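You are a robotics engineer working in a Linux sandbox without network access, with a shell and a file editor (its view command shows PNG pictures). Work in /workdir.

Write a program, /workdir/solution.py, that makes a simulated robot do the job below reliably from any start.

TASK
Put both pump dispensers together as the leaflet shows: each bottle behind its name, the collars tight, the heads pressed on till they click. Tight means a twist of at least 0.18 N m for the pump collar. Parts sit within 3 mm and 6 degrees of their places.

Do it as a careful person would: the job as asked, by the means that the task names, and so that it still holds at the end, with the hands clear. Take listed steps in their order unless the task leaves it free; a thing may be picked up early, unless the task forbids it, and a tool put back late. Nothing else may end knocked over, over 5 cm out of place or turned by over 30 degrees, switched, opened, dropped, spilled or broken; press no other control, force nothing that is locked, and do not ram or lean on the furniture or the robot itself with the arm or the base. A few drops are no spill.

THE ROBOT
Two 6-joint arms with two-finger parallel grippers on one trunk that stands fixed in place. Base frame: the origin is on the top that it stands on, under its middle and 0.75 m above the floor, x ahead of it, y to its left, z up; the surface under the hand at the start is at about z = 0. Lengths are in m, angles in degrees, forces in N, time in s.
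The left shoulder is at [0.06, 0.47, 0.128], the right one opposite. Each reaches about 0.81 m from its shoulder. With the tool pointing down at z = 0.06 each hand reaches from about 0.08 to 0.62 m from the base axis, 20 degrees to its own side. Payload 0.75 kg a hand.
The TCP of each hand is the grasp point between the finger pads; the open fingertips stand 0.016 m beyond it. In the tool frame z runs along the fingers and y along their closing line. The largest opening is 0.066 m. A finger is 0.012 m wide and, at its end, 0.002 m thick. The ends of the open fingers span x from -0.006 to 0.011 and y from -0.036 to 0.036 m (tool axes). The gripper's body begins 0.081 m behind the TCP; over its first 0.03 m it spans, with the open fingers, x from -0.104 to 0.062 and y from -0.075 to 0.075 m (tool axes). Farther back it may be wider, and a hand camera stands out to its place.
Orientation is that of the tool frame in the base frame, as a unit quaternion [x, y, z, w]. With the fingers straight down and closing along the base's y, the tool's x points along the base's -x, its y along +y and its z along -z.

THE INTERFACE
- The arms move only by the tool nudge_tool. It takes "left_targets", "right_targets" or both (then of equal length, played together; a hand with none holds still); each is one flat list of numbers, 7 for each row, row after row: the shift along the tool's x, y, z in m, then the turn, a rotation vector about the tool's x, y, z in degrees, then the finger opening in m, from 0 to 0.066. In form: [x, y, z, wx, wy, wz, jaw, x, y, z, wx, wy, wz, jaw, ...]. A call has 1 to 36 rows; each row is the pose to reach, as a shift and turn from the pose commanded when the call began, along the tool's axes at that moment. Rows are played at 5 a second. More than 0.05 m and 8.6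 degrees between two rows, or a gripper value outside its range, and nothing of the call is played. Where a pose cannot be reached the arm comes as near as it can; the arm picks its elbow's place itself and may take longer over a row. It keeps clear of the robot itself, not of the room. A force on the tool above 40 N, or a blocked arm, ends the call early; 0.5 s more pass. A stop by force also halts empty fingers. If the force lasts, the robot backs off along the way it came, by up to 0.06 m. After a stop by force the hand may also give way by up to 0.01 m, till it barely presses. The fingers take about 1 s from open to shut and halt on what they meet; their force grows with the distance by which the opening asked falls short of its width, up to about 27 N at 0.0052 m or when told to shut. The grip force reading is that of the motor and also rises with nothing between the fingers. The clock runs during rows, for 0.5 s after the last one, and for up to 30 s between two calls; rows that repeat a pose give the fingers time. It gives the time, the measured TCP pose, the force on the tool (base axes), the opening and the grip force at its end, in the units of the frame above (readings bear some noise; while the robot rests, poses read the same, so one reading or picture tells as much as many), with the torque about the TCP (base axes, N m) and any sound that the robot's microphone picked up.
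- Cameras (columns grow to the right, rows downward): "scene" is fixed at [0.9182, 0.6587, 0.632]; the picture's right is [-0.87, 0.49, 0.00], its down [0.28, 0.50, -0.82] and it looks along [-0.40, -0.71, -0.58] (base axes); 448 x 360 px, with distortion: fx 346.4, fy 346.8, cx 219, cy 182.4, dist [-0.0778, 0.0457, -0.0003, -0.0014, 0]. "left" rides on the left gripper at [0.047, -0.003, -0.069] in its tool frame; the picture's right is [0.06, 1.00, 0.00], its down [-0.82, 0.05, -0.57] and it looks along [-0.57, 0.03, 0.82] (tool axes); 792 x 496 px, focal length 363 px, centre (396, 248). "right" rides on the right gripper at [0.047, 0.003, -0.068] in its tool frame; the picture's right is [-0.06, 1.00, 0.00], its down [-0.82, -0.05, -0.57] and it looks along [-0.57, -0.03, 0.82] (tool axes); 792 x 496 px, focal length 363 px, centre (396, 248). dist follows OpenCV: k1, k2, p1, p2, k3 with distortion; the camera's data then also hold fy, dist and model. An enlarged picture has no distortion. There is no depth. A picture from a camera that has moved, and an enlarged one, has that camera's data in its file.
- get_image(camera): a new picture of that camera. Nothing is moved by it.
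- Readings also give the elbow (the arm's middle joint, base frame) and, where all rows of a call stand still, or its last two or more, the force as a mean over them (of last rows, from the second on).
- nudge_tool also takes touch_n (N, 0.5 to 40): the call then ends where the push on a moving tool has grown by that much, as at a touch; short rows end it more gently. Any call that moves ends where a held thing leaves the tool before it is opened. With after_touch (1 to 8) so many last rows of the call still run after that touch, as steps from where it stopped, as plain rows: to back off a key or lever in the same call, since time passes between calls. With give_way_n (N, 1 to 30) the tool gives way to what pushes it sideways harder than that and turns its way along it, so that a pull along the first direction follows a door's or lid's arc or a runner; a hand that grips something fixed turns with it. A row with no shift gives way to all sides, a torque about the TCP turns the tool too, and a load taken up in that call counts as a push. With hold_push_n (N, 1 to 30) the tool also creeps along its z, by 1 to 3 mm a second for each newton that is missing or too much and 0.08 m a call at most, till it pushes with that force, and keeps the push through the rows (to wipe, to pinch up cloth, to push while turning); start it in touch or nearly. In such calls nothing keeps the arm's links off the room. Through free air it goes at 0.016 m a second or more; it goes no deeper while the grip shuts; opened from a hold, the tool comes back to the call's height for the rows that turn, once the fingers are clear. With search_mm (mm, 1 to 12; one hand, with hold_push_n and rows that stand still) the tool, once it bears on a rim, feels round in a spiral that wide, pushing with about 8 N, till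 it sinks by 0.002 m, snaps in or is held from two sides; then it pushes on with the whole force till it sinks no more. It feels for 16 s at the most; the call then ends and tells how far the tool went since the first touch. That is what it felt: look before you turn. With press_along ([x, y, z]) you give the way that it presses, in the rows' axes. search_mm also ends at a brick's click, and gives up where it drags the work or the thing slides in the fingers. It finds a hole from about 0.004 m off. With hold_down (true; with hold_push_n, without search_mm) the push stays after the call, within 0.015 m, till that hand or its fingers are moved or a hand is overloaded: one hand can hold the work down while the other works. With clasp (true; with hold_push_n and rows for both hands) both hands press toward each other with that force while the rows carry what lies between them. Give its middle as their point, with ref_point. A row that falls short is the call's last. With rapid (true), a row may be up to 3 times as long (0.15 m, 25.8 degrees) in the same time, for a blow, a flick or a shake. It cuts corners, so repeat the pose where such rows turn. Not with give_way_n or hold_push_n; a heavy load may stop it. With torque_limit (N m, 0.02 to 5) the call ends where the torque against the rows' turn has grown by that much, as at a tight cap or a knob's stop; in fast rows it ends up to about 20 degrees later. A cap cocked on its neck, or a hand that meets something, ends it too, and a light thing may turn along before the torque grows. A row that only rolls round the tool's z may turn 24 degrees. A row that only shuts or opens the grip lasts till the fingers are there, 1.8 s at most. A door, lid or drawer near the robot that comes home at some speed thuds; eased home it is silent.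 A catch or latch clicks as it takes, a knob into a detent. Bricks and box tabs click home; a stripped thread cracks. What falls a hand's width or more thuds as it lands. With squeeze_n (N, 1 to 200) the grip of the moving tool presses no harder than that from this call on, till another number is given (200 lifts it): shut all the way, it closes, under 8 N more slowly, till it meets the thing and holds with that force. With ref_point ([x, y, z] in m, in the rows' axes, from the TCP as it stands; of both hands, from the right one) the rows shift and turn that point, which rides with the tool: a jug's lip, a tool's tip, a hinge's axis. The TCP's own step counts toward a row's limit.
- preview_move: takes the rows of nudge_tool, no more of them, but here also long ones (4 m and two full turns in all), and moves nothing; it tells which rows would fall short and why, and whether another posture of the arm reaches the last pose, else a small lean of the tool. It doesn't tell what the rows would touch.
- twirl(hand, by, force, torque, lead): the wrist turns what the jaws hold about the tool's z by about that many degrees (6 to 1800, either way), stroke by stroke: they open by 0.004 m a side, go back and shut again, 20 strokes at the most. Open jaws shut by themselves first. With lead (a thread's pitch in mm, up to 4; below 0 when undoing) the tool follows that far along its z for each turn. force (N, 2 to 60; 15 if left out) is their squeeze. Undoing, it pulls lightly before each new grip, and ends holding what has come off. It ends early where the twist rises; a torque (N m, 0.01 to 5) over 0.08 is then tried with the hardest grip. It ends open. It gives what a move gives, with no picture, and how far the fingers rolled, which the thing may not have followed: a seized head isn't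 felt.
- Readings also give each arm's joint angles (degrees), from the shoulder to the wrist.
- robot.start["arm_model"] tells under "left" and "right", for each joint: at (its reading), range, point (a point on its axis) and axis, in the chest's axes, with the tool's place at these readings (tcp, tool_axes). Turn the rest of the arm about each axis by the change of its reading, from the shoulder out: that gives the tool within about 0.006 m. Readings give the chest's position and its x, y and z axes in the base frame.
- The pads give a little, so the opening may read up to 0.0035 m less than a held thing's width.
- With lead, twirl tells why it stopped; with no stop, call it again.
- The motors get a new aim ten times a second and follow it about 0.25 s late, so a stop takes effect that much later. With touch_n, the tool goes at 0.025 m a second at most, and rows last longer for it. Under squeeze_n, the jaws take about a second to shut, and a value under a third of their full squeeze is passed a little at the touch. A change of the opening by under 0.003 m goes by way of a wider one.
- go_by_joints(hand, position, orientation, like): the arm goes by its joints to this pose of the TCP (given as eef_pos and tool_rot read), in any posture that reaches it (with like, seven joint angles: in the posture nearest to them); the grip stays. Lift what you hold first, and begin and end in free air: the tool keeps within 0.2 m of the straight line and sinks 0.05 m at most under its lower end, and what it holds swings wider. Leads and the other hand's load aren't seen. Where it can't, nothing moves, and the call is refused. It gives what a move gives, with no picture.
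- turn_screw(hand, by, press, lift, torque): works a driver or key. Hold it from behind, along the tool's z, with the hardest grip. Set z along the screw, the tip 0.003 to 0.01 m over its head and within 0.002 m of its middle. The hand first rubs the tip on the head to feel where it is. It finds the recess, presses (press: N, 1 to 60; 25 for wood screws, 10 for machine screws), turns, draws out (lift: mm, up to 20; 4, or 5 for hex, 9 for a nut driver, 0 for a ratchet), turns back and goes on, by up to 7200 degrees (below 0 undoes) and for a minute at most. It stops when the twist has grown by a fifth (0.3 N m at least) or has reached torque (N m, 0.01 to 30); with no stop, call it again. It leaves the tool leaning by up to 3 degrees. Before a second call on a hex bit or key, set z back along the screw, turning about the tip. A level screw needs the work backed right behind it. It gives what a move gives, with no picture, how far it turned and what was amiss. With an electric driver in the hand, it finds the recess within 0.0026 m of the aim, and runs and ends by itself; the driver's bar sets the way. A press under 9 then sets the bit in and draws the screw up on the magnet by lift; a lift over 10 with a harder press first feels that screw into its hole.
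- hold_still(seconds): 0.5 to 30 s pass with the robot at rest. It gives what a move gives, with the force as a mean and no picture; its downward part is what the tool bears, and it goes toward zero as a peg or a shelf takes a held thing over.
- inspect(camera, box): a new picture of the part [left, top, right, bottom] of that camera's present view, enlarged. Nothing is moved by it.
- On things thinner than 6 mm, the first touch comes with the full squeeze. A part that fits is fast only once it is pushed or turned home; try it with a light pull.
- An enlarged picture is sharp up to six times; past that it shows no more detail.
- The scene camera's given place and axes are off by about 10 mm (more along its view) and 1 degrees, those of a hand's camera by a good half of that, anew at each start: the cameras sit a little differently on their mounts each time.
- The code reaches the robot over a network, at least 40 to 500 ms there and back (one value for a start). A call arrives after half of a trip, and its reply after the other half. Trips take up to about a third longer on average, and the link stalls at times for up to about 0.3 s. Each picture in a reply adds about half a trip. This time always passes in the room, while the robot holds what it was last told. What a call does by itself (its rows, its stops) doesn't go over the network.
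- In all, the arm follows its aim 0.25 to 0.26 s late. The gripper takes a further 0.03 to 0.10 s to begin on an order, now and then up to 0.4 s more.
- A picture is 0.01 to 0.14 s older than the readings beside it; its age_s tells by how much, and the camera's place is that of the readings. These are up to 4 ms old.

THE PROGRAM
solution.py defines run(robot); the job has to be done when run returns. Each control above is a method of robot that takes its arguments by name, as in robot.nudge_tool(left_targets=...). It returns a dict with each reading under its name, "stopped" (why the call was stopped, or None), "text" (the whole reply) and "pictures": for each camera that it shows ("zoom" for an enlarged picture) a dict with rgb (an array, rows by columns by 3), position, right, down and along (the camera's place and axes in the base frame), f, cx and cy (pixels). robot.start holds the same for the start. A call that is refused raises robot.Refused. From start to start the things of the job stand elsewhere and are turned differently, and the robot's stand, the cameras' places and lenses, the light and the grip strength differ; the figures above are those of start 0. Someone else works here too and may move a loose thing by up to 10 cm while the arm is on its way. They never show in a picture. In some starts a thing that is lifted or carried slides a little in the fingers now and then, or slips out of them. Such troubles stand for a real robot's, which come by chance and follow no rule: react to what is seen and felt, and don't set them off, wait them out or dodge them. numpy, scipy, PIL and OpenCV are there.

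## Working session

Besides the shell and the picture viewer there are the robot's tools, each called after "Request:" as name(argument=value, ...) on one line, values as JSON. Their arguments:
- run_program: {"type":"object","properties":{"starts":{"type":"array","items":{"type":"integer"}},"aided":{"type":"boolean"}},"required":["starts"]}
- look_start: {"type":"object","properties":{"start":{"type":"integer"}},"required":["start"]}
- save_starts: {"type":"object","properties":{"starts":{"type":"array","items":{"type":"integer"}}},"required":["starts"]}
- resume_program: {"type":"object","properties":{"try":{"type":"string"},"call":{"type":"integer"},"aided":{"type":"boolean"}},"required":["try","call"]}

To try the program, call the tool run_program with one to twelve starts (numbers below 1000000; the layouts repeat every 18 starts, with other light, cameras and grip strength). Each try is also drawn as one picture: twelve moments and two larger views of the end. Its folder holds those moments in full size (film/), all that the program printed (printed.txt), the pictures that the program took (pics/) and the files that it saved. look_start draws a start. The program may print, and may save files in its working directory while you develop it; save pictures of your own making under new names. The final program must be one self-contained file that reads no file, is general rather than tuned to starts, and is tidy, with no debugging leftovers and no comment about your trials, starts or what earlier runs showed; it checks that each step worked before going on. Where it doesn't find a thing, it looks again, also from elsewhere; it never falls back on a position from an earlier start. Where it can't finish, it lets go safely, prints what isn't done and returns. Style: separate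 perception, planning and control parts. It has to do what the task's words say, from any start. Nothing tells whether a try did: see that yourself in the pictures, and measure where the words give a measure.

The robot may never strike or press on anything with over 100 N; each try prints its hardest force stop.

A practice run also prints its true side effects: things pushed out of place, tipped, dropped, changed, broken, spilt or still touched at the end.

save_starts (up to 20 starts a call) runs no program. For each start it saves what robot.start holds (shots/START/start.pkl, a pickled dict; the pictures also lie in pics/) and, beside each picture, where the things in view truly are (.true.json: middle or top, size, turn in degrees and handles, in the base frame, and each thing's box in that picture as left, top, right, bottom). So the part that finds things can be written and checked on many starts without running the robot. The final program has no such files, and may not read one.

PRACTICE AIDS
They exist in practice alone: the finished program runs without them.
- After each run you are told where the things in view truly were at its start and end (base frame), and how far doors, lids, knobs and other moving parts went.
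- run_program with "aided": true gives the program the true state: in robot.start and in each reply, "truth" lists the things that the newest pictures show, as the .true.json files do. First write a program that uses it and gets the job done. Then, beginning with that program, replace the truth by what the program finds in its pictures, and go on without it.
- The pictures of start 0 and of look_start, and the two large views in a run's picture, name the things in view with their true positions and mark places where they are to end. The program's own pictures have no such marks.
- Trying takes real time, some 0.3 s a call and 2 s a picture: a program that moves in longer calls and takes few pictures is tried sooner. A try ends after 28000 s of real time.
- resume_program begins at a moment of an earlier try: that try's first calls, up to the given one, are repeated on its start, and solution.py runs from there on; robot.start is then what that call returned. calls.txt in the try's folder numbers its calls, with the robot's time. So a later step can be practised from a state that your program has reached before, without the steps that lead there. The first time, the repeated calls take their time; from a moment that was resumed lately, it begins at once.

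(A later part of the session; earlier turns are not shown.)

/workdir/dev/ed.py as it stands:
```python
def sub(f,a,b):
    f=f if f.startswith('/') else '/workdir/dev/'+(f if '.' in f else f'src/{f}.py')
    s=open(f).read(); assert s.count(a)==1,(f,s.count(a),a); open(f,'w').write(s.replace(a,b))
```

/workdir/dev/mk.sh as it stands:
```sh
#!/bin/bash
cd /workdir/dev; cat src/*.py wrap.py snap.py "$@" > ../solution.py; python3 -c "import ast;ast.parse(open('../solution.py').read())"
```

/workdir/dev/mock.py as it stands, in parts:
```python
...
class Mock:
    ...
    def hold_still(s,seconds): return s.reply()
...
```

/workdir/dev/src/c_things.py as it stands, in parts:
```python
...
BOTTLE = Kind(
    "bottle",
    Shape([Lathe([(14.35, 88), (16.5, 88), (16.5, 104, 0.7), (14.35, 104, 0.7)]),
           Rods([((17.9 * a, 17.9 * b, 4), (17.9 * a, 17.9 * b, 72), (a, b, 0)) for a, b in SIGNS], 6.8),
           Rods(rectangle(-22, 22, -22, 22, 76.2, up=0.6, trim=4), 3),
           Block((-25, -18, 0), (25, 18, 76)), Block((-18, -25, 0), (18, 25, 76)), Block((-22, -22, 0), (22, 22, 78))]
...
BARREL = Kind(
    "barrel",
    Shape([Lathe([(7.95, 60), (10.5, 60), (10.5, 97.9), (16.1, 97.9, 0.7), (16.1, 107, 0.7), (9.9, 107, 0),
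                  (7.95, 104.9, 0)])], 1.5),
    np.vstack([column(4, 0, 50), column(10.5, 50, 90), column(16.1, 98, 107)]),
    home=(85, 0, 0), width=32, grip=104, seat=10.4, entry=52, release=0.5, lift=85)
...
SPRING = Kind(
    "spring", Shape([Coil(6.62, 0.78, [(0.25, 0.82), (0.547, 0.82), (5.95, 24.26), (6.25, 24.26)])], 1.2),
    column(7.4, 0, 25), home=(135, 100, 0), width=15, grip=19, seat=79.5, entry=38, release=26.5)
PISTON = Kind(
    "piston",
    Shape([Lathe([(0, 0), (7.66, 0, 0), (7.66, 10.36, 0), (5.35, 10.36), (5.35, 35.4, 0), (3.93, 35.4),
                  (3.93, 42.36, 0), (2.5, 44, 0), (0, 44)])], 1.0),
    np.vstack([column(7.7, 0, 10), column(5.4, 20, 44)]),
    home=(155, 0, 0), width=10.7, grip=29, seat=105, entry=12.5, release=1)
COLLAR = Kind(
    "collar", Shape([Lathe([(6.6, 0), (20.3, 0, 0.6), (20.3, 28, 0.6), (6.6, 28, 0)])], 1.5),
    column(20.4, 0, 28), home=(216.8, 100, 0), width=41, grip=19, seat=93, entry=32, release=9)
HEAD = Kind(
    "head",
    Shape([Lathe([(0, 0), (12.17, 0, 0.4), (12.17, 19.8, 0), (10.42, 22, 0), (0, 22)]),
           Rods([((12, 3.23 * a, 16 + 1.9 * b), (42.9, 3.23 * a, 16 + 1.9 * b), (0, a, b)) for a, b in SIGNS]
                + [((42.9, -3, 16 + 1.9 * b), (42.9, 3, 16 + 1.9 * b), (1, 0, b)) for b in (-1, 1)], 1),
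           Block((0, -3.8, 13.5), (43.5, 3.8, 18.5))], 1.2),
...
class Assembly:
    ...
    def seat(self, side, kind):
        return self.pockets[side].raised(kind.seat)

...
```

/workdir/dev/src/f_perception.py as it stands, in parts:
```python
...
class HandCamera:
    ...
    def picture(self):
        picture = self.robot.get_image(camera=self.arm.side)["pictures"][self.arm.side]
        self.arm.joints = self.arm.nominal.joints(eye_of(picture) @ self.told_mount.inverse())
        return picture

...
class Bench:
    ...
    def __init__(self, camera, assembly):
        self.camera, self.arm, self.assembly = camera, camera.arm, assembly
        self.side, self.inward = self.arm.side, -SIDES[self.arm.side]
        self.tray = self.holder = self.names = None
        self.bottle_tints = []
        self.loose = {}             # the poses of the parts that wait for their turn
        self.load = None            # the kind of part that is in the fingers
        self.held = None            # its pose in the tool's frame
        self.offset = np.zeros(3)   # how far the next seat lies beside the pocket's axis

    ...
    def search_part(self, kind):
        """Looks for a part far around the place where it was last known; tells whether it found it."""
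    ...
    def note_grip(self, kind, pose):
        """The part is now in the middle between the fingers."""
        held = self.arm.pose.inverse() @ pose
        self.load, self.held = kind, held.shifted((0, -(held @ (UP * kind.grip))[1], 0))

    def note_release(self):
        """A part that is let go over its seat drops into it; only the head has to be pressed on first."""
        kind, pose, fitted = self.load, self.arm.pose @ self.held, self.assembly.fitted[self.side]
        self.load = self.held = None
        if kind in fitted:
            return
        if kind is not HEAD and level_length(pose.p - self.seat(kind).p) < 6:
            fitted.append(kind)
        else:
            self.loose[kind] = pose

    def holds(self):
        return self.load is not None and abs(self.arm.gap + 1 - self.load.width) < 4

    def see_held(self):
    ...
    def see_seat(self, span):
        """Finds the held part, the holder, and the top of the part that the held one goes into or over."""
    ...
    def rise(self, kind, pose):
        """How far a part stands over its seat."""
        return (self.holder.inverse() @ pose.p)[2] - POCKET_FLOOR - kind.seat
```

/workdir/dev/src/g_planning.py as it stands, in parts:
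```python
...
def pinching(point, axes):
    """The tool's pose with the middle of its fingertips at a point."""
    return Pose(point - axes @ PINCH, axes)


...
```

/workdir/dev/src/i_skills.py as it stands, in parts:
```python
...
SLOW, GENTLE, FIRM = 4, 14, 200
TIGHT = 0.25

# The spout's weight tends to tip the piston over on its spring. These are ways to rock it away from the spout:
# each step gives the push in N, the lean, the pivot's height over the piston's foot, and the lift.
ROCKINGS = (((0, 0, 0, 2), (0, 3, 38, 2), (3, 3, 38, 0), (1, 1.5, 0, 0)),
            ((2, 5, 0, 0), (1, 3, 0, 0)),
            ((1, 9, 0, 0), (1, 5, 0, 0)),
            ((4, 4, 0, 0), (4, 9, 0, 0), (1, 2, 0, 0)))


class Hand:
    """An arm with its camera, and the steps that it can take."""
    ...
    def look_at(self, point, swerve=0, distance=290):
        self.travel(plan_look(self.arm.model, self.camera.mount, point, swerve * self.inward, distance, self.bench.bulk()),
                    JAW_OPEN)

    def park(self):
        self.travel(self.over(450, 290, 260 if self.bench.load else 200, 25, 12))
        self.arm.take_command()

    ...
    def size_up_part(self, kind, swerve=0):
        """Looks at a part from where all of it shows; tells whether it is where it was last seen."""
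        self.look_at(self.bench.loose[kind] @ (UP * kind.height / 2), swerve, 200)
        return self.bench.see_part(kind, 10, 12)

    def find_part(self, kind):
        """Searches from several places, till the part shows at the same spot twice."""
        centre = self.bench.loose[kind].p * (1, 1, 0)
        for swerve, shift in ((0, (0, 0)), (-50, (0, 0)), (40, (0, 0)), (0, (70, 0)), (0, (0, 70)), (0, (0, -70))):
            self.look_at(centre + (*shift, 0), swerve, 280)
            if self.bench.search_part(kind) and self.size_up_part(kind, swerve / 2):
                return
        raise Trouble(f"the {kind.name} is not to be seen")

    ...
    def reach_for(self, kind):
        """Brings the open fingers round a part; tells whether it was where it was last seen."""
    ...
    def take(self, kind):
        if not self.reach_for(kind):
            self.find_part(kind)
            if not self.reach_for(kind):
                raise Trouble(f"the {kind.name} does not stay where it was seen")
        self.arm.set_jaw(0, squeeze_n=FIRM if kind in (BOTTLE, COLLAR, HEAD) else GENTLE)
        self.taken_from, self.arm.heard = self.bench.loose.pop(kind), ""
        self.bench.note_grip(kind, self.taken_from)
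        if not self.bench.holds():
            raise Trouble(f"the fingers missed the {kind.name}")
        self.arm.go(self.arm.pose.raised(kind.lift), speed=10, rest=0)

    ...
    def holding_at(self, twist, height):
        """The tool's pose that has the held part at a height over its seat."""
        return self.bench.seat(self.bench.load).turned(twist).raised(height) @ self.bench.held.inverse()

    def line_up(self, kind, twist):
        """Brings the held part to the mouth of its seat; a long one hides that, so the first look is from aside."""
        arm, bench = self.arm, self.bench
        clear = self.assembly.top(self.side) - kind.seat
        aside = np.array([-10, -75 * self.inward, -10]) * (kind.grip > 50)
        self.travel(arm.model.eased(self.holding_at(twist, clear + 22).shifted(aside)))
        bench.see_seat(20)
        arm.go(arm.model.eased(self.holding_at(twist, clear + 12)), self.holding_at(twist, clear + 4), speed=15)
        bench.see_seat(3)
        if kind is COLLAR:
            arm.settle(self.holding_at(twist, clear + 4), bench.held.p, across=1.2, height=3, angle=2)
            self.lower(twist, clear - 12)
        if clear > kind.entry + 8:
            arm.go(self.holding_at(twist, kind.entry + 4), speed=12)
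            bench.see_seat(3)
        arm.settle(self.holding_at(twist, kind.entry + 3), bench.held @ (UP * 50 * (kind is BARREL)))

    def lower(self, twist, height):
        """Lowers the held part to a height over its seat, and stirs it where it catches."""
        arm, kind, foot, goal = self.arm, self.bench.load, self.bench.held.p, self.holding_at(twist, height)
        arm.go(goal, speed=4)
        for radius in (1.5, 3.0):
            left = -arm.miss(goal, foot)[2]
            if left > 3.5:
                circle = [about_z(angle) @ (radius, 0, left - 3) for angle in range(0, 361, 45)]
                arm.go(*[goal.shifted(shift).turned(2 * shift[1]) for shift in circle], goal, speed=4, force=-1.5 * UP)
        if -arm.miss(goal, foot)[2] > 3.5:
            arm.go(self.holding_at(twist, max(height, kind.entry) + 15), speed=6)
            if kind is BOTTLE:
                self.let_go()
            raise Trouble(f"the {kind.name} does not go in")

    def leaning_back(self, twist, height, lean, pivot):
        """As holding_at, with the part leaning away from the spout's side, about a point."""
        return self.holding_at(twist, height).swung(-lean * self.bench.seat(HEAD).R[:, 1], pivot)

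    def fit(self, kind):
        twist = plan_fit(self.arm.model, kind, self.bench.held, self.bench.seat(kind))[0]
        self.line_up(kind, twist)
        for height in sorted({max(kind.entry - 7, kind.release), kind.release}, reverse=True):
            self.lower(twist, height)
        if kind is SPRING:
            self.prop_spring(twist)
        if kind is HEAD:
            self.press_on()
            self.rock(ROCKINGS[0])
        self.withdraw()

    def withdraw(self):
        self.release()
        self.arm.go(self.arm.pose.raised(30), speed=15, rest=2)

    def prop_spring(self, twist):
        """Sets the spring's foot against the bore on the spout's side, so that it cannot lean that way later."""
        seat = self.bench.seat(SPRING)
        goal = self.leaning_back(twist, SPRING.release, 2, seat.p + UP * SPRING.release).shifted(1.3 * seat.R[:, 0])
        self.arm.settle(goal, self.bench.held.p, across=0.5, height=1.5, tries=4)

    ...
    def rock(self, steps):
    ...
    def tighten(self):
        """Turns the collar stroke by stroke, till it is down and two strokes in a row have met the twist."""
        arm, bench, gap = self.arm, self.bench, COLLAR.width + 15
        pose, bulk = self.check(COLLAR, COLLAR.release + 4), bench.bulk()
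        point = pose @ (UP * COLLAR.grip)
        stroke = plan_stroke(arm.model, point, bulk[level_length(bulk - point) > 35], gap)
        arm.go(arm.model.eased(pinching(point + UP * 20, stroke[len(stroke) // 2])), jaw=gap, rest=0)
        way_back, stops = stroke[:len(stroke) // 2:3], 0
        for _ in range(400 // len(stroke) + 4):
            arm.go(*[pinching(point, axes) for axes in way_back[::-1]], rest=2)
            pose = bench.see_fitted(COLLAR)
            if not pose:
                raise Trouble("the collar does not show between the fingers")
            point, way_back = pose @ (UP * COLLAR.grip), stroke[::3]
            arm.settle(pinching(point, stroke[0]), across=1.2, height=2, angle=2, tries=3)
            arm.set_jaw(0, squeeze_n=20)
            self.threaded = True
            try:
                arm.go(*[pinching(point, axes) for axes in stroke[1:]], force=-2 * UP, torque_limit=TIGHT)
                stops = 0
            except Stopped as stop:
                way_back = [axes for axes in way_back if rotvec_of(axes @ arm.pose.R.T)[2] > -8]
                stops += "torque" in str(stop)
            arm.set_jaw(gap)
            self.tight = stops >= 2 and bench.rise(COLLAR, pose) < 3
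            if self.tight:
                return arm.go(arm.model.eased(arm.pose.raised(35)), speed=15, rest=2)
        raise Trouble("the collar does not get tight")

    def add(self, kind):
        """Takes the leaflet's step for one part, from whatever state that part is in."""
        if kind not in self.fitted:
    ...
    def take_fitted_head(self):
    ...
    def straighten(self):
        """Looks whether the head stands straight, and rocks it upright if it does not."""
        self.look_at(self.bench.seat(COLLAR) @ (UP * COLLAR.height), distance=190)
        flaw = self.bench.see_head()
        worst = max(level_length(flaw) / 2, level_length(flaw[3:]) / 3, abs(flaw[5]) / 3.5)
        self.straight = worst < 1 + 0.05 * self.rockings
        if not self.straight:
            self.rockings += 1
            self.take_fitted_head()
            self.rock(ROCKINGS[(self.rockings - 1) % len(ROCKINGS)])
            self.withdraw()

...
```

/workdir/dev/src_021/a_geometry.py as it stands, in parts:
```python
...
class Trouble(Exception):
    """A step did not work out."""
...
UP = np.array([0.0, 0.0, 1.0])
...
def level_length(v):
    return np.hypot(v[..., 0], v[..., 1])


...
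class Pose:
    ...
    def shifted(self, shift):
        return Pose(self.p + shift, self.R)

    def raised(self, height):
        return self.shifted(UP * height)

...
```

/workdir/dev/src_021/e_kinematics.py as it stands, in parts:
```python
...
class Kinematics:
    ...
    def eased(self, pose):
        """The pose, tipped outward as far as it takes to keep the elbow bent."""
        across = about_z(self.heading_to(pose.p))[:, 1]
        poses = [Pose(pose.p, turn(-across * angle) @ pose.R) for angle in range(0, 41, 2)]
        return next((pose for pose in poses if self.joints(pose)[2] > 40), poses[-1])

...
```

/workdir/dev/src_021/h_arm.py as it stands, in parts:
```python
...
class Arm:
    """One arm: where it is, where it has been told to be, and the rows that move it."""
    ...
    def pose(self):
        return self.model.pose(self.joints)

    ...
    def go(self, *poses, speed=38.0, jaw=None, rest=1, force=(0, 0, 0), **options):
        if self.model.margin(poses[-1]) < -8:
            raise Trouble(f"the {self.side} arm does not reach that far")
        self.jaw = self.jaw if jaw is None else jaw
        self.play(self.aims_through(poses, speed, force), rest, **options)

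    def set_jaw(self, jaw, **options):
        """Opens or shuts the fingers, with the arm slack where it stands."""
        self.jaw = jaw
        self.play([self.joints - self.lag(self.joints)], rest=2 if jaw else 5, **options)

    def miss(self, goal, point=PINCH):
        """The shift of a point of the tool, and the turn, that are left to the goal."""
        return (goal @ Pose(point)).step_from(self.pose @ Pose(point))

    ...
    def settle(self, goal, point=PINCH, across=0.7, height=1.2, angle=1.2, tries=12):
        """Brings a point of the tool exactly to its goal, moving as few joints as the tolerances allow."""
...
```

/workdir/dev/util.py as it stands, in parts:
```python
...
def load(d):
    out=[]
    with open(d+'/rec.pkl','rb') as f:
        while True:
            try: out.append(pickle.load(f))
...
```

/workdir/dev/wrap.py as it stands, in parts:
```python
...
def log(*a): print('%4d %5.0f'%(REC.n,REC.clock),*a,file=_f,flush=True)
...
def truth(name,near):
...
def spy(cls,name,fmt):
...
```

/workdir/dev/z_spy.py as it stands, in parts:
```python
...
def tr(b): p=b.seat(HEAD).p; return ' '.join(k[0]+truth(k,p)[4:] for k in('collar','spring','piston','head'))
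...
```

```bash
cd /workdir/dev; cat src/g_planning.py; cat mock.py
```

```text
# --------------------------------------------------------------------------
# Planning: grips that can be reached and leave room for the hand
# --------------------------------------------------------------------------

WORK_PLACE = Pose((445, -5, 0))


def box_corners(low, high):
    return np.array(list(itertools.product(*zip(low, high))), float)


HAND_BODY = [box_corners((-104, -35, -130), (30, 35, -81)), box_corners((-35, -70, -111), (25, 70, -69)),
             box_corners((25, -22, -111), (64, 22, -62))]
BODY_FACES = [ConvexHull(corners).equations for corners in HAND_BODY]
FINGER_FACES = ConvexHull(finger_corners(0, 1)).equations


def pinching(point, axes):
    """The tool's pose with the middle of its fingertips at a point."""
    return Pose(point - axes @ PINCH, axes)


def room_for_hand(tool, gap, bulk):
    """About how far the hand stays from these points, and its body from the trays."""
    local = tool.inverse() @ bulk
    beside = np.column_stack([local[:, 0], np.abs(local[:, 1]) - gap / 2, local[:, 2]])
    gaps = [(points @ faces[:, :3].T + faces[:, 3]).max(1).min()
            for points, faces in [(beside, FINGER_FACES)] + [(local, faces) for faces in BODY_FACES]]
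    return min(*gaps, (tool @ np.vstack(HAND_BODY))[:, 2].min() - TRAY_TOP)


def room_for_arm(model, tool):
    """About how far the arm and the hand stay from the strip behind the work, where the leaflet stands."""
    elbow, wrist = model.chain(model.joints(tool))[1][2:4]
    links = np.vstack([along(model.shoulder + UP * 35, elbow + UP * 35, 8), elbow, along(elbow, wrist, 8)])
    rooms = []
    for points, radius in ((links, 30), (tool @ np.vstack(HAND_BODY), 0)):
        x, y, z = points.T
        rooms.append(np.max([z - 265, 0.95 * (x - 345) + 0.32 * z, np.abs(y + 35) - 295], axis=0).min() - radius)
    return min(rooms)


def shortfall(value, wanted):
    return max(0.0, wanted - value)


def clear_of(bulk, tool, hanging=0.0):
    """The pose, raised till the hand and what hangs from it pass over all that stands near."""
    top = bulk[level_length(bulk - tool.p) < 65, 2].max(initial=TRAY_TOP)
    tool = tool.raised(shortfall(tool.p[2], top + 33 + hanging))
    while room_for_hand(tool, JAW_OPEN, bulk) < 20:
        tool = tool.raised(10)
    return tool


def plan_route(model, start, goal, bulk, hanging):
    """Poses that lead up, across and down to a goal, no higher than the things on the way ask for."""
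    step = goal.step_from(start)
    count = 2 + int(max(level_length(step) / 32, np.linalg.norm(step[3:]) / 25))
    poses = [clear_of(bulk, start.stepped(step * share * (1, 1, 0, 1, 1, 1)).raised(min(step[2], 0) * share), hanging)
             for share in np.linspace(0, 1, count)]
    heights = [pose.p[2] for pose in poses] + [goal.p[2]]
    ramps = [max(height - 35 * max(abs(i - k) - 1, 0) for k, height in enumerate(heights)) for i in range(count)]
    return [model.eased(pose.raised(height - pose.p[2])) for pose, height in zip(poses, ramps)] + [goal]


def plan_look(model, mount, point, swerve, distance, bulk):
    """A tool pose whose camera shows a point from above, turned by about `swerve` from the arm's own heading."""
    sight, options = mount.p + about_y(-23) @ UP * distance, []
    for change, tilt in itertools.product(range(-45, 46, 15), range(-10, 36, 5)):
        axes = tool_axes(model.heading_to(point) + swerve + change, tilt)
        tool = clear_of(bulk, Pose(point - axes @ sight, axes))
        options.append((abs(change) / 5 + tilt / 3 + 2 * shortfall(model.margin(tool), 20)
                        + 4 * shortfall(room_for_arm(model, tool), 35), tool))
    return min(options, key=lambda option: option[0])[1]


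def plan_fit(model, kind, held, seat):
    """The best turn on its seat for a part that is held so, and what speaks against it."""
    def askew(angle):
        return abs(wrap(bearing((seat.turned(angle) @ held.inverse()).R[:, 1]) - 90 - model.heading_to(seat.p)))

    angle = min(np.arange(0, 360, kind.period or 10), key=lambda angle: askew(angle) + kind.period / 2 * (angle > 0))
    above = seat.turned(angle).raised(max(45, 120 - kind.seat) if kind is not BOTTLE else 60) @ held.inverse()
    return angle, askew(angle) / 8 + 2 * shortfall(model.margin(above), 15)


def plan_grip(model, kind, pose, seat, bulk, gap):
    """The tool's axes for taking a standing part."""
    point, options = pose @ (UP * kind.grip), []
    for tilt, swerve in itertools.product((16, 22, 28, 34, 40), range(-90, 91, 15)):
        tool = pinching(point, tool_axes(model.heading_to(point) + swerve, tilt))
        if min(model.margin(tool), model.margin(tool.raised(60))) > 0:
            cost = (abs(tilt - 22) / 2 + abs(swerve) / 7 + 0.5 * shortfall(model.joints(tool)[2], 62)
                    + 4 * shortfall(min(room_for_hand(tool, gap, bulk), room_for_arm(model, tool)), 12)
                    + plan_fit(model, kind, tool.inverse() @ pose, seat)[1])
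            options.append((cost, tool.R))
    if not options:
        raise Trouble(f"the {kind.name} is out of reach")
    return min(options, key=lambda option: option[0])[1]


def plan_stroke(model, point, bulk, gap):
    """The tool's axes, step by step, for the longest clockwise turn about the vertical through a point."""
    def possible(axes):
        tool = pinching(point, axes)
        return model.margin(tool) > 14 and min(room_for_hand(tool, gap, bulk), room_for_arm(model, tool)) > 8

    for tilt in (20, 26, 32):
        before, after = (list(itertools.takewhile(possible, (tool_axes(model.heading_to(point) + way * swerve, tilt)
                                                             for swerve in range(2, 70, 4)))) for way in (1, -1))
        if len(before + after) > 15:
            return before[::-1] + after
    raise Trouble("there is no room to turn the collar")


def plan_regrip(model, seat, bulk, gap):
    """The tool's axes for taking hold of a fitted head, with its spout between the fingers."""
    point, options = seat @ (UP * HEAD.grip), []
    for tilt, swerve in itertools.product(range(22, 63, 4), range(-45, 46, 15)):
        tools = [pinching(point + UP * height, tool_axes(seat.yaw + swerve, tilt + rock))
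                 for height, rock in ((25, 0), (0, 0), (0, 9))]
        room = min(min(room_for_hand(tool, gap, bulk), room_for_arm(model, tool)) for tool in tools)
        options.append((tilt / 2 + abs(wrap(seat.yaw + swerve - model.heading_to(point))) / 7
                        + 3 * shortfall(min(map(model.margin, tools)), 15) + 4 * shortfall(room, 12), tools[0].R))
    return min(options, key=lambda option: option[0])[1]


@dataclass
class Handle:
    """A grip by which the holder can be slid."""
    tool: Pose          # in the holder's frame
    width: float
    retreat: np.ndarray
    cost: float

    @property
    def gap(self):
        return min(self.width + 22, JAW_OPEN)


def holder_handles(assembly):
    """Across both middle walls or on a single wall where pockets are empty, else on the bottles' bodies."""
    filled = [assembly.pockets[side].p[1] for side, kinds in assembly.fitted.items() if kinds]
    low, wall = POCKET_TOP - 9, (POCKET_IN + POCKET_OUT) / 2
    if not filled:
        for tilt in range(20, 56, 5):
            yield Handle(pinching(UP * low, tool_axes(0, tilt)), 2 * (POCKET_Y - POCKET_IN), UP * 40, 0)
    for y, heading in itertools.product((-POCKET_Y, POCKET_Y), (-90, 0, 90)):
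        if y in filled:
            for tilt in (55, 62, 70):
                yield Handle(pinching(np.array([0, y, POCKET_TOP + 26]), tool_axes(heading, tilt)), 50,
                             about_z(heading) @ (-60, 0, 25), 20)
        else:
            for way, tilt in itertools.product((-1, 1), range(20, 57, 6)):
                point = about_z(heading) @ (0, way * wall, low) + (0, y, 0)
                yield Handle(pinching(point, tool_axes(heading, tilt)), POCKET_OUT - POCKET_IN, UP * 40, 40)


def plan_slide(models, assembly, holder, goal, bulk):
    """The side, the handle and the share of the way by which the holder is best brought toward a goal."""
    step, options, own = goal.step_from(holder), [], assembly.bulk()
    tall = np.vstack([own[own[:, 2] > 100], -UP * 100])
    for (side, model), handle in itertools.product(models.items(), holder_handles(assembly)):
        def tools(share):
            return [holder.stepped(step * share) @ handle.tool.shifted(way) for way in (0, handle.retreat)]

        def possible(share):
            return all(model.margin(tool) > 3 and np.abs(model.joints(tool)[[3, 5]]).max() < 125
                       and room_for_hand(tool, handle.gap, bulk) > 3 for tool in tools(share))

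        if room_for_hand(handle.tool, handle.gap, tall) > 5:
            shares = list(itertools.takewhile(possible, np.linspace(0, 1, 11)))
            if len(shares) > 1:
                lever = abs(np.cross(unit(step[:3]), holder.R @ (handle.tool @ PINCH))[2])
                room = min(room_for_arm(model, tool) for share in shares for tool in tools(share))
                options.append((handle.cost + 0.5 * lever - 200 * shares[-1] + 10 * shortfall(room, 5)
                                + shortfall(model.margin(holder @ handle.tool), 25), side, handle, shares[-1]))
    if not options:
        raise Trouble("the holder cannot be gripped where it stands")
    return min(options, key=lambda option: option[0])[1:]


# smoke test: kinematic robot, stale pictures, matches echo their guess
import os,sys,pickle
os.environ['OMP_NUM_THREADS']=os.environ['OPENBLAS_NUM_THREADS']='1'
os.makedirs('/tmp/mock',exist_ok=True); os.chdir('/tmp/mock')
exec(compile(open('/workdir/solution.py').read(),'/workdir/solution.py','exec'))
_refine=refine
def refine(sights,pose,prior,anchor=None,reaches=()):
    m=_refine(sights,pose,prior,anchor,(2,)); return Match(anchor or pose,0.9,200,stiffness([.3]*6))
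_loc=locate
def locate(view,shape,guess,span,sigmas,turns=(0,),**k):
    if span==60: guess=Pose((float(os.environ.get("X",450)),-10,0),about_z(10))
    return Match(guess,0.9,200,stiffness([.3]*6))
likely_poses=lambda view,shape,poses,*a:[poses[len(poses)//2]]
_sh=Bench.see_head; _K=[0]
def sh(s): _K[0]+=1; return _sh(s)*0+np.array([3,0,0,0,6,0])*(_K[0]%2)*(_K[0]<10)
Bench.see_head=sh
class Mock:
    class Refused(Exception): pass
    def __init__(s,n):
        s.start=pickle.load(open(f'/workdir/shots/{n}/start.pkl','rb')); s.A={h:Arm(s,h) for h in SIDES}; s.q={h:a.joints for h,a in s.A.items()}; s.cmd={}; s.gap={h:.066 for h in SIDES}; s.t=0
        s.m={h:a.pose.inverse()@eye_of(s.start['pictures'][h]) for h,a in s.A.items()}
    def to(s,h,p):
        a=s.A[h]; c=a.nominal.joints(p); assert np.linalg.norm(a.nominal.pose(c).p-p.p)<.1,'unreachable'
        s.q[h]=np.clip(s.q[h],c+a.lag(c,1),c+a.lag(c,-1))
    def reply(s):
        r=dict(s.start,pictures={},text='',stopped=None,clock=s.t)
        for h,q in s.q.items():
            p=s.A[h].nominal.pose(q); m=-SIDES[h]
            r.update({h+'_eef_pos':p.p/1000,h+'_tool_rot':Rotation.from_matrix(p.R).as_quat(),h+'_joint angles':np.insert(q*[m,1,1,m,1,m],2,0),h+'_finger_gap':s.gap[h]})
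        return r
    def go_by_joints(s,hand,position,orientation):
        s.cmd[hand]=Pose(np.array(position)*1000,Rotation.from_quat(orientation).as_matrix()); s.to(hand,s.cmd[hand]); return s.reply()
    def nudge_tool(s,**kw):
        for h in SIDES:
            if h+'_targets' in kw:
                if h not in s.cmd: a=JOBS[-1].hands[h].arm; s.cmd[h]=a.nominal.pose(a.aim)
                rows=np.reshape(kw[h+'_targets'],(-1,7)); assert 0<len(rows)<=36; c=s.cmd[h]; s.t+=len(rows)*.2+.6
                for x in rows:
                    p=c@Pose(x[:3]*1000,turn(x[3:6])); d=p.step_from(s.cmd[h]); assert np.linalg.norm(d[:3])<50 and np.linalg.norm(d[3:])<8.6 and 0<=x[6]<=.066,d
                    s.cmd[h]=p; s.to(h,p); s.gap[h]=x[6]
                f=sys._getframe()
                while f and 'kind' not in f.f_locals and 'handle' not in f.f_locals and f.f_code.co_name not in('take_fitted_head','rock'): f=f.f_back
                if x[6]==0: s.gap[h]=((f.f_locals.get('handle') or f.f_locals.get('kind',HEAD)).width-1 if f else 6)/1000
        if 'torque_limit' in kw:
            s.k=getattr(s,'k',0)+1
            if s.k%3!=1: return dict(s.reply(),stopped='torque',text='the commanded pose is now')
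        if any(f.name=='press_on' for f in traceback.extract_stack()): return dict(s.reply(),text='heard: snap')
        return s.reply()
    def hold_still(s,seconds): return s.reply()
    def get_image(s,camera):
        p=s.start['pictures'][camera]
        if camera!='scene': e=s.A[camera].nominal.pose(s.q[camera])@s.m[camera]; p=dict(p,position=e.p/1000,right=e.R[:,0],down=e.R[:,1],along=e.R[:,2])
        return dict(pictures={camera:p},text='',stopped=None)
    def inspect(s,camera,box): return dict(pictures={'zoom':s.get_image(camera)['pictures'][camera]},text='',stopped=None)
run(Mock(int(sys.argv[1]) if sys.argv[1:] else 3)); print(''.join(open('log.txt').readlines()[-12:]))
```

```bash
cd /workdir/dev; cp -r src src_022; cat ed.py; grep -n "PINCH =" -r src; cat > /tmp/e1.py <<'EOF'
import sys; sys.path.insert(0,'/workdir/dev')
from ed import sub
sub('f_perception','''        self.load = None            # the kind of part that is in the fingers
''','''        self.lost = set()           # those of them that have got away unseen
        self.load = None            # the kind of part that is in the fingers
''')
sub('f_perception','''        kind, pose, fitted = self.load, self.arm.pose @ self.held, self.assembly.fitted[self.side]
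        self.load = self.held = None
        if kind in fitted:
            return
        if kind is not HEAD and level_length(pose.p - self.seat(kind).p) < 6:
            fitted.append(kind)
        else:
            self.loose[kind] = pose

    def holds(self):
        return self.load is not None and abs(self.arm.gap + 1 - self.load.width) < 4
''','''        kind, pose, fitted = self.load, self.arm.pose @ self.held, self.assembly.fitted[self.side]
        if kind not in fitted + [HEAD] and level_length(pose.p - self.seat(kind).p) < 7:
            fitted.append(kind)
        if kind not in fitted:
            self.loose[kind] = pose
            if not self.holds():
                self.lost.add(kind)
        self.load = self.held = None

    def holds(self):
        return self.load is not None and 0.6 * self.load.width < self.arm.gap < self.load.width + 3
''')
sub('i_skills','''            if self.bench.search_part(kind) and self.size_up_part(kind, swerve / 2):
                return
''','''            if self.bench.search_part(kind) and self.size_up_part(kind, swerve / 2):
                return self.bench.lost.discard(kind)
''')
sub('i_skills','''        if not self.reach_for(kind):
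            self.find_part(kind)
''','''        if kind in self.bench.lost or not self.reach_for(kind):
            self.find_part(kind)
''')
sub('i_skills','''        self.arm.set_jaw(0, squeeze_n=FIRM if kind in (BOTTLE, COLLAR, HEAD) else GENTLE)
        self.taken_from, self.arm.heard = self.bench.loose.pop(kind), ""
        self.bench.note_grip(kind, self.taken_from)
        if not self.bench.holds():
            raise Trouble(f"the fingers missed the {kind.name}")
''','''        self.arm.set_jaw(0, squeeze_n=FIRM if kind in (BOTTLE, BARREL, COLLAR, HEAD) else GENTLE)
        if abs(self.arm.gap + 1 - kind.width) > 4:
            raise Trouble(f"the fingers missed the {kind.name}")
        self.taken_from, self.arm.heard = self.bench.loose.pop(kind), ""
        self.bench.note_grip(kind, self.taken_from)
''')
sub('i_skills','''        arm.settle(self.holding_at(twist, kind.entry + 3), bench.held @ (UP * 50 * (kind is BARREL)))
''','''        self.centre(twist, kind.entry + 3)

    def centre(self, twist, height, **tolerances):
        """Settles the held part at a height over its seat, most exactly where it passes the narrows."""
        narrows = (BARREL.grip - height) * (self.bench.load is BARREL)
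        self.arm.settle(self.holding_at(twist, height), self.bench.held @ (UP * narrows), **tolerances)
''')
sub('i_skills','''            arm.settle(self.holding_at(twist, clear + 4), bench.held.p, across=1.2, height=3, angle=2)
''','''            self.centre(twist, clear + 4, **ROUGHLY)
''')
sub('i_skills','''        arm.go(goal, speed=4)
        for radius in (1.5, 3.0):
''','''        gap = arm.gap
        arm.go(goal, speed=4)
        for radius in (1.5, 3.0):
''')
sub('i_skills','''        if -arm.miss(goal, foot)[2] > 3.5:
            arm.go(self.holding_at(twist, max''','''        if -arm.miss(goal, foot)[2] > 3.5 or abs(arm.gap - gap) > 1:
            arm.go(self.holding_at(twist, max''')
sub('i_skills','''        for height in sorted({max(kind.entry - 7, kind.release), kind.release}, reverse=True):
            self.lower(twist, height)
        if kind is SPRING:
''','''        for height in np.arange(kind.entry - 7, kind.release + 3, -11):
            self.lower(twist, height)
            self.centre(twist, height, **ROUGHLY)
        self.lower(twist, kind.release)
        if kind is BARREL:
            self.crowd_barrel(twist)
        if kind is SPRING:
''')
sub('i_skills','''    def prop_spring(self, twist):
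''','''    def crowd_barrel(self, twist):
        """Takes up the barrel's play toward the spout, so that the collar's hole will keep the piston from tipping."""
        arm, seated = self.arm, self.holding_at(twist, BARREL.release)
        goal = seated.shifted(3 * self.bench.seat(HEAD).R[:, 0])
        arm.go(seated.raised(3), goal.raised(3), speed=3)
        arm.settle(goal.raised(3), across=0.8, height=1.5, angle=1.5, tries=4)
        arm.go(goal, speed=2)

    def lever_barrel(self, stroke):
        """Does the same under the loose collar: one finger tips the stem away from the spout, over the hole's rim."""
        arm, gap, spout = self.arm, self.arm.jaw, self.bench.seat(HEAD).R[:, 0]
        axes = max(stroke, key=lambda axes: abs(axes[:, 1] @ spout))
        tip, before = self.bench.seat(PISTON) @ (UP * (PISTON.height - 6)), arm.pose.R
        arm.go(pinching(tip, before), pinching(tip, axes), pinching(tip - 12 * spout, axes), speed=15)
        arm.settle(pinching(tip - 12 * spout, axes), **ROUGHLY)
        for jaw in (12, gap):
            arm.set_jaw(jaw)
        arm.go(pinching(tip, axes), pinching(tip, stroke[0]), speed=15, rest=0)

    def prop_spring(self, twist):
''')
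sub('i_skills','''        way_back, stops = stroke[:len(stroke) // 2:3], 0
''','''        way_back, stops, levered = stroke[:len(stroke) // 2:3], 0, False
''')
sub('i_skills','''                return arm.go(arm.model.eased(arm.pose.raised(35)), speed=15, rest=2)
''','''                return arm.go(arm.model.eased(arm.pose.raised(35)), speed=15, rest=2)
            if not levered and bench.rise(COLLAR, pose) < 5:
                self.lever_barrel(stroke)
                way_back, levered = stroke[:1], True
''')
sub('i_skills','''            self.rock(ROCKINGS[(self.rockings - 1) % len(ROCKINGS)])
''','''            tipped = flaw[3:] @ self.bench.seat(HEAD).R[:, 1] > 0
            self.rock(ROCKINGS[(self.rockings - 1) % len(ROCKINGS)] if tipped else RIGHTING)
''')
sub('i_skills','''            ((4, 4, 0, 0), (4, 9, 0, 0), (1, 2, 0, 0)))
''','''            ((4, 4, 0, 0), (4, 9, 0, 0), (1, 2, 0, 0)))
RIGHTING = ((1, 0, 0, 0),)
''')
sub('i_skills','''TIGHT = 0.25
''','''TIGHT = 0.25
ROUGHLY = {"across": 1.1, "rise": 2.5, "angle": 2, "tries": 4}
''')
EOF
python3 /tmp/e1.py
sed -i 's/height=\([0-9.]*\), angle/rise=\1, angle/; s/across=0.5, height=1.5/across=0.5, rise=1.5/' src/i_skills.py src/h_arm.py
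python3 - <<'EOF'
import sys; sys.path.insert(0,'/workdir/dev')
from ed import sub
sub('h_arm','0.55 * across, height, angle','0.55 * across, rise, angle')
sub('h_arm','abs(miss[2]) / height','abs(miss[2]) / rise')
EOF
grep -n "settle(" src/*.py | cut -c1-170; grep -h "done collar" /workdir/runs/022_start5[4-7]/log.txt | awk '{print $8, $(NF-2)}' | tr '\n' ' '
```

```text
def sub(f,a,b):
    f=f if f.startswith('/') else '/workdir/dev/'+(f if '.' in f else f'src/{f}.py')
    s=open(f).read(); assert s.count(a)==1,(f,s.count(a),a); open(f,'w').write(s.replace(a,b))
src/e_kinematics.py:10:PINCH = np.array([3.0, 0.0, 13.0])
src/h_arm.py:125:    def settle(self, goal, point=PINCH, across=0.7, rise=1.2, angle=1.2, tries=12):
src/i_skills.py:58:            self.arm.settle(above, self.bench.held.p, across=1.5, rise=3, angle=2, tries=4)
src/i_skills.py:60:            self.arm.settle(tool.raised(0.5), self.bench.held.p, across=1, angle=2, tries=4)
src/i_skills.py:145:        arm.settle(grip(), across=1.0, rise=0.9, angle=1.5)
src/i_skills.py:186:        self.arm.settle(self.holding_at(twist, height), self.bench.held @ (UP * narrows), **tolerances)
src/i_skills.py:233:        arm.settle(goal.raised(3), across=0.8, rise=1.5, angle=1.5, tries=4)
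src/i_skills.py:242:        arm.settle(pinching(tip - 12 * spout, axes), **ROUGHLY)
src/i_skills.py:251:        self.arm.settle(goal, self.bench.held.p, across=0.5, rise=1.5, tries=4)
src/i_skills.py:258:        arm.settle(self.holding_at(0, height), bench.held.p, across=0.5, angle=0.8)
src/i_skills.py:278:        arm.settle(self.leaning_back(0, height - 0.4, steps[-1][1], bench.seat(PISTON).p), bench.held.p,
src/i_skills.py:316:            arm.settle(pinching(point, stroke[0]), across=1.2, rise=2, angle=2, tries=3)
src/i_skills.py:357:        arm.settle(grip, across=1.2, rise=1.5, angle=1.5, tries=3)
src/i_skills.py:381:        arm.settle(bench.holder @ handle.tool, across=2, rise=2, angle=2, tries=3)
z112.2 z114..142 z112.9 z114..142 z112.1 z113..141 z111.1 z112..140 z110.3 z111..139 z109.5 z111..139 z108.8 z110..138 z107.8 z109..137 z106.7 z108..136 z106.0 z107..135 z105.3 z107..135 z104.4 z106..134 z103.5 z105..133 z103.5 z105..133 z113.6 z114..142 z114.0 z114..142 z113.3 z113..141 z112.5 z112..140 z111.6 z112..140 z111.0 z111..139 z110.1 z110..138 z109.6 z109..137 z108.7 z109..137 z108.0 z108..136 z107.2 z107..135 z106.2 z106..134 z105.4 z106..134 z105.1 z105..133 z104.7 z105..133 z113.4 z114..142 z113.7 z114..142 z113.2 z113..141 z112.4 z113..141 z111.8 z112..140 z111.0 z111..139 z110.4 z111..139 z109.4 z110..138 z108.8 z109..137 z108.2 z108..136 z107.6 z108..136 z107.2 z107..135 z106.2 z106..134 z105.3 z106..134 z104.6 z105..133 z104.7 z105..133 z104.9 z105..133 z113.5 z114..142 z113.7 z114..142 z112.5 z113..141 z111.5 z112..140 z110.7 z111..139 z109.6 z110..138 z108.3 z109..137 z107.3 z108..136 z106.5 z107..135 z105.3 z106..134 z104.7 z105..133 z104.5 z105..133 z113.1 z114..142 z113.6 z114..142 z112.8 z113..141 z112.2 z112..140 z111.2 z111..139 z110.4 z111..139 z109.5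 z110..138 z108.7 z109..137 z108.0 z108..136 z107.1 z107..135 z106.4 z107..135 z105.6 z106..134 z104.8 z105..133 z104.8 z105..133 z114.7 z114..142 z114.6 z114..142 z113.7 z113..141 z112.8 z112..140 z111.9 z111..139 z110.9 z110..138 z109.8 z109..137 z109.1 z108..136 z108.0 z107..135 z107.1 z106..134 z106.1 z105..133 z105.8 z105..133 z105.5 z105..133 z112.6 z114..142 z113.1 z114..142 z112.4 z113..141 z111.6 z112..140 z110.9 z112..140 z109.9 z111..139 z109.1 z110..138 z108.6 z109..137 z108.2 z109..137 z106.9 z108..136 z106.3 z107..135 z105.4 z106..134 z104.8 z106..134 z104.3 z105..133 z104.1 z105..133 z103.7 z105..133 z113.3 z114..142 z113.8 z114..142 z112.7 z113..141 z111.5 z112..140 z110.6 z111..139 z109.7 z110..138 z108.3 z109..137 z107.6 z108..136 z106.5 z107..135 z105.7 z106..134 z104.6 z105..133 z104.0 z105..133 
```

```bash
cd /workdir/dev; cat > z_tip.py <<'EOF'
_lever=Hand.lever_barrel
def lever(s,stroke):
    on=(int(REC.start['left_eef_pos'][0]*1e4)+(s.side=='left'))%2
    log('LEVER',s.side,on)
    if on:
        sj=Arm.set_jaw
        def sj2(a,jaw,**k):
            sj(a,jaw,**k); s.camera.picture(); p=s.bench.seat(HEAD).p
            log('   lever',jaw,'F',a.force,' '.join(k[:2]+truth(k,p)[4:] for k in('bottle','barrel','collar','piston','holder')))
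        Arm.set_jaw=sj2
        try: _lever(s,stroke)
        finally: Arm.set_jaw=sj
Hand.lever_barrel=lever
def tipall(r,job):
    for h in job.hands.values():
        if HEAD in h.fitted:
            try:
                h.take_fitted_head(); a,b=h.arm,h.bench; b.see_seat(3); ht=b.rise(HEAD,a.pose@b.held)
                a.go(h.leaning_back(0,ht,-9,b.seat(PISTON).p),speed=3,force=-UP,rest=2); h.camera.picture(); x=tr(b)
                h.withdraw(); h.look_at(b.seat(COLLAR)@(UP*COLLAR.height),distance=190); REC.hold_still(seconds=10)
                f=_seehead(b); log('TIPPED',h.side,f,tr(b),'HELD',x); h.park()
            except Trouble: pass
spy(Job,'straighten_heads',tipall)
EOF
grep -q _seehead z_spy.py || sed -i 's/^spy(Bench,.see_head.,/_seehead=Bench.see_head\n&/' z_spy.py
./mk.sh z_spy.py z_tip.py; X=600 python3 mock.py 0 | tail -8 | cut -c1-200; grep -c Traceback /tmp/mock/log.txt; grep -E "TROUBLE|LEVER" /tmp/mock/log.txt
```

```text
 598   769 match_fitted guide collar [578.9 36.7 z105.0 y0.0 l0.0] sc 0.90 n 200 - 
 599   771 settle take_fitted_head 0  [ 0.1  -0.07 -1.38  0.    0.    0.  ]
 601   773 see_held held head [578.8 36.7 z152.0 y0.0 l0.0] sc 0.90 n 200 - at [ 3.83  0.   14.11] gap 23.4 
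 601   773 match_fitted guide collar [578.9 36.7 z105.0 y0.0 l0.0] sc 0.90 n 200 - 
 602   774    push [-0. -0. -1.] miss [ 0.52 -0.44  2.81 -0.28 -0.33  0.03] lag6 0.22 F [ 0.3  0.5 -0.2] T [ 0.02 -0.03  0.03] gap 6.0
 604   776 TROUBLE the left arm does not reach that far
 607   781 cpu 22.856636396

0
 324   397 LEVER right 0
 329   409 TROUBLE a move was stopped (torque)
 335   422 TROUBLE a move was stopped (torque)
 366   466 LEVER left 1
 377   485 TROUBLE a move was stopped (torque)
 383   501 TROUBLE a move was stopped (torque)
 604   776 TROUBLE the left arm does not reach that far
```

```bash
cd /workdir/dev; python3 - <<'EOF'
from ed import sub
sub('i_skills','''        self.arm.go(self.arm.pose.raised(30), speed=15, rest=2)''','''        self.arm.go(self.arm.model.eased(self.arm.pose.raised(30)), speed=15, rest=2)''')
EOF
cat src/e_kinematics.py; ./mk.sh z_spy.py z_tip.py; X=500 python3 mock.py 1 | tail -2 | cut -c1-200; grep -c Traceback /tmp/mock/log.txt
```

```text
# --------------------------------------------------------------------------
# Kinematics
# --------------------------------------------------------------------------

ELBOW = np.array([59.55, 0.0, 300.0])
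FOREARM, HAND = 300.0, 199.8
JOINT_LOW = np.array([-170, -95, 24, -150, -100, -168])
JOINT_HIGH = np.array([170, 68, 170, 150, 122, 168])
JAW_OPEN = 66.0
PINCH = np.array([3.0, 0.0, 13.0])


def tool_axes(heading, tilt):
    """Fingers down, then tipped by `tilt` toward `heading`, closing level and across it."""
    return about_z(heading) @ about_y(180 - tilt)


class Kinematics:
    """One arm's geometry. `errors` holds the offsets of its six joints, a step of its tool and a rise of its base."""

    def __init__(self, side, errors=np.zeros(13)):
        self.side, self.errors = side, errors
        self.shoulder = np.array([60.0, 470.0 * SIDES[side], 128.0 + errors[12]])
        self.flange = Pose().stepped(errors[6:12])

    def chain(self, joints):
        """The tool's pose, and a point on each joint's axis with that axis."""
        q = joints + self.errors[:6]
        upper = about_z(q[0]) @ about_y(q[1])
        fore = upper @ about_y(q[2]) @ about_z(q[3])
        hand = fore @ about_y(q[4]) @ about_z(q[5])
        elbow = self.shoulder + upper @ ELBOW
        wrist = elbow + FOREARM * fore[:, 2]
        return (Pose(wrist + HAND * hand[:, 2], hand) @ self.flange,
                np.array([self.shoulder, self.shoulder, elbow, wrist, wrist, wrist]),
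                np.array([UP, upper[:, 1], upper[:, 1], fore[:, 2], fore[:, 1], hand[:, 2]]))

    def pose(self, joints):
        return self.chain(joints)[0]

    def jacobian(self, joints, point=(0, 0, 0)):
        """How a point of the tool shifts, and the tool turns, for a degree of each joint."""
        tool, points, axes = self.chain(joints)
        return np.vstack([np.radians(np.cross(axes, tool @ point - points)).T, axes.T])

    def joints(self, pose):
        pose = pose @ self.flange.inverse()
        wrist = pose.p - HAND * pose.R[:, 2] - self.shoulder
        span, upper, bend = np.linalg.norm(wrist), np.linalg.norm(ELBOW), np.arctan2(ELBOW[0], ELBOW[2])
        lift = np.arccos(np.clip((span ** 2 + upper ** 2 - FOREARM ** 2) / (2 * upper * span), -1, 1))
        fold = np.arccos(np.clip((span ** 2 - upper ** 2 - FOREARM ** 2) / (2 * upper * FOREARM), -1, 1))
        arm = np.degrees([np.arctan2(wrist[1], wrist[0]), np.arccos(wrist[2] / span) - lift - bend, fold + bend])
        rest = (about_z(arm[0]) @ about_y(arm[1] + arm[2])).T @ pose.R
        hand = np.arctan2([rest[1, 2], np.hypot(*rest[:2, 2]), rest[2, 1]], [rest[0, 2], rest[2, 2], -rest[2, 0]])
        return np.concatenate([arm, np.degrees(hand)]) - self.errors[:6]

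    def margin(self, pose):
        """Degrees left before a joint's limit or a straight wrist; below zero if out of reach."""
        q = self.joints(pose)
        return min((q - JOINT_LOW).min(), (JOINT_HIGH - q).min(), q[4] - 10)

    def eased(self, pose):
        """The pose, tipped outward as far as it takes to keep the elbow bent."""
        across = about_z(self.heading_to(pose.p))[:, 1]
        poses = [Pose(pose.p, turn(-across * angle) @ pose.R) for angle in range(0, 41, 2)]
        return next((pose for pose in poses if self.joints(pose)[2] > 40), poses[-1])

    def heading_to(self, point):
        return bearing(np.asarray(point) - self.shoulder)


 365   482 cpu 14.553944378

0
```

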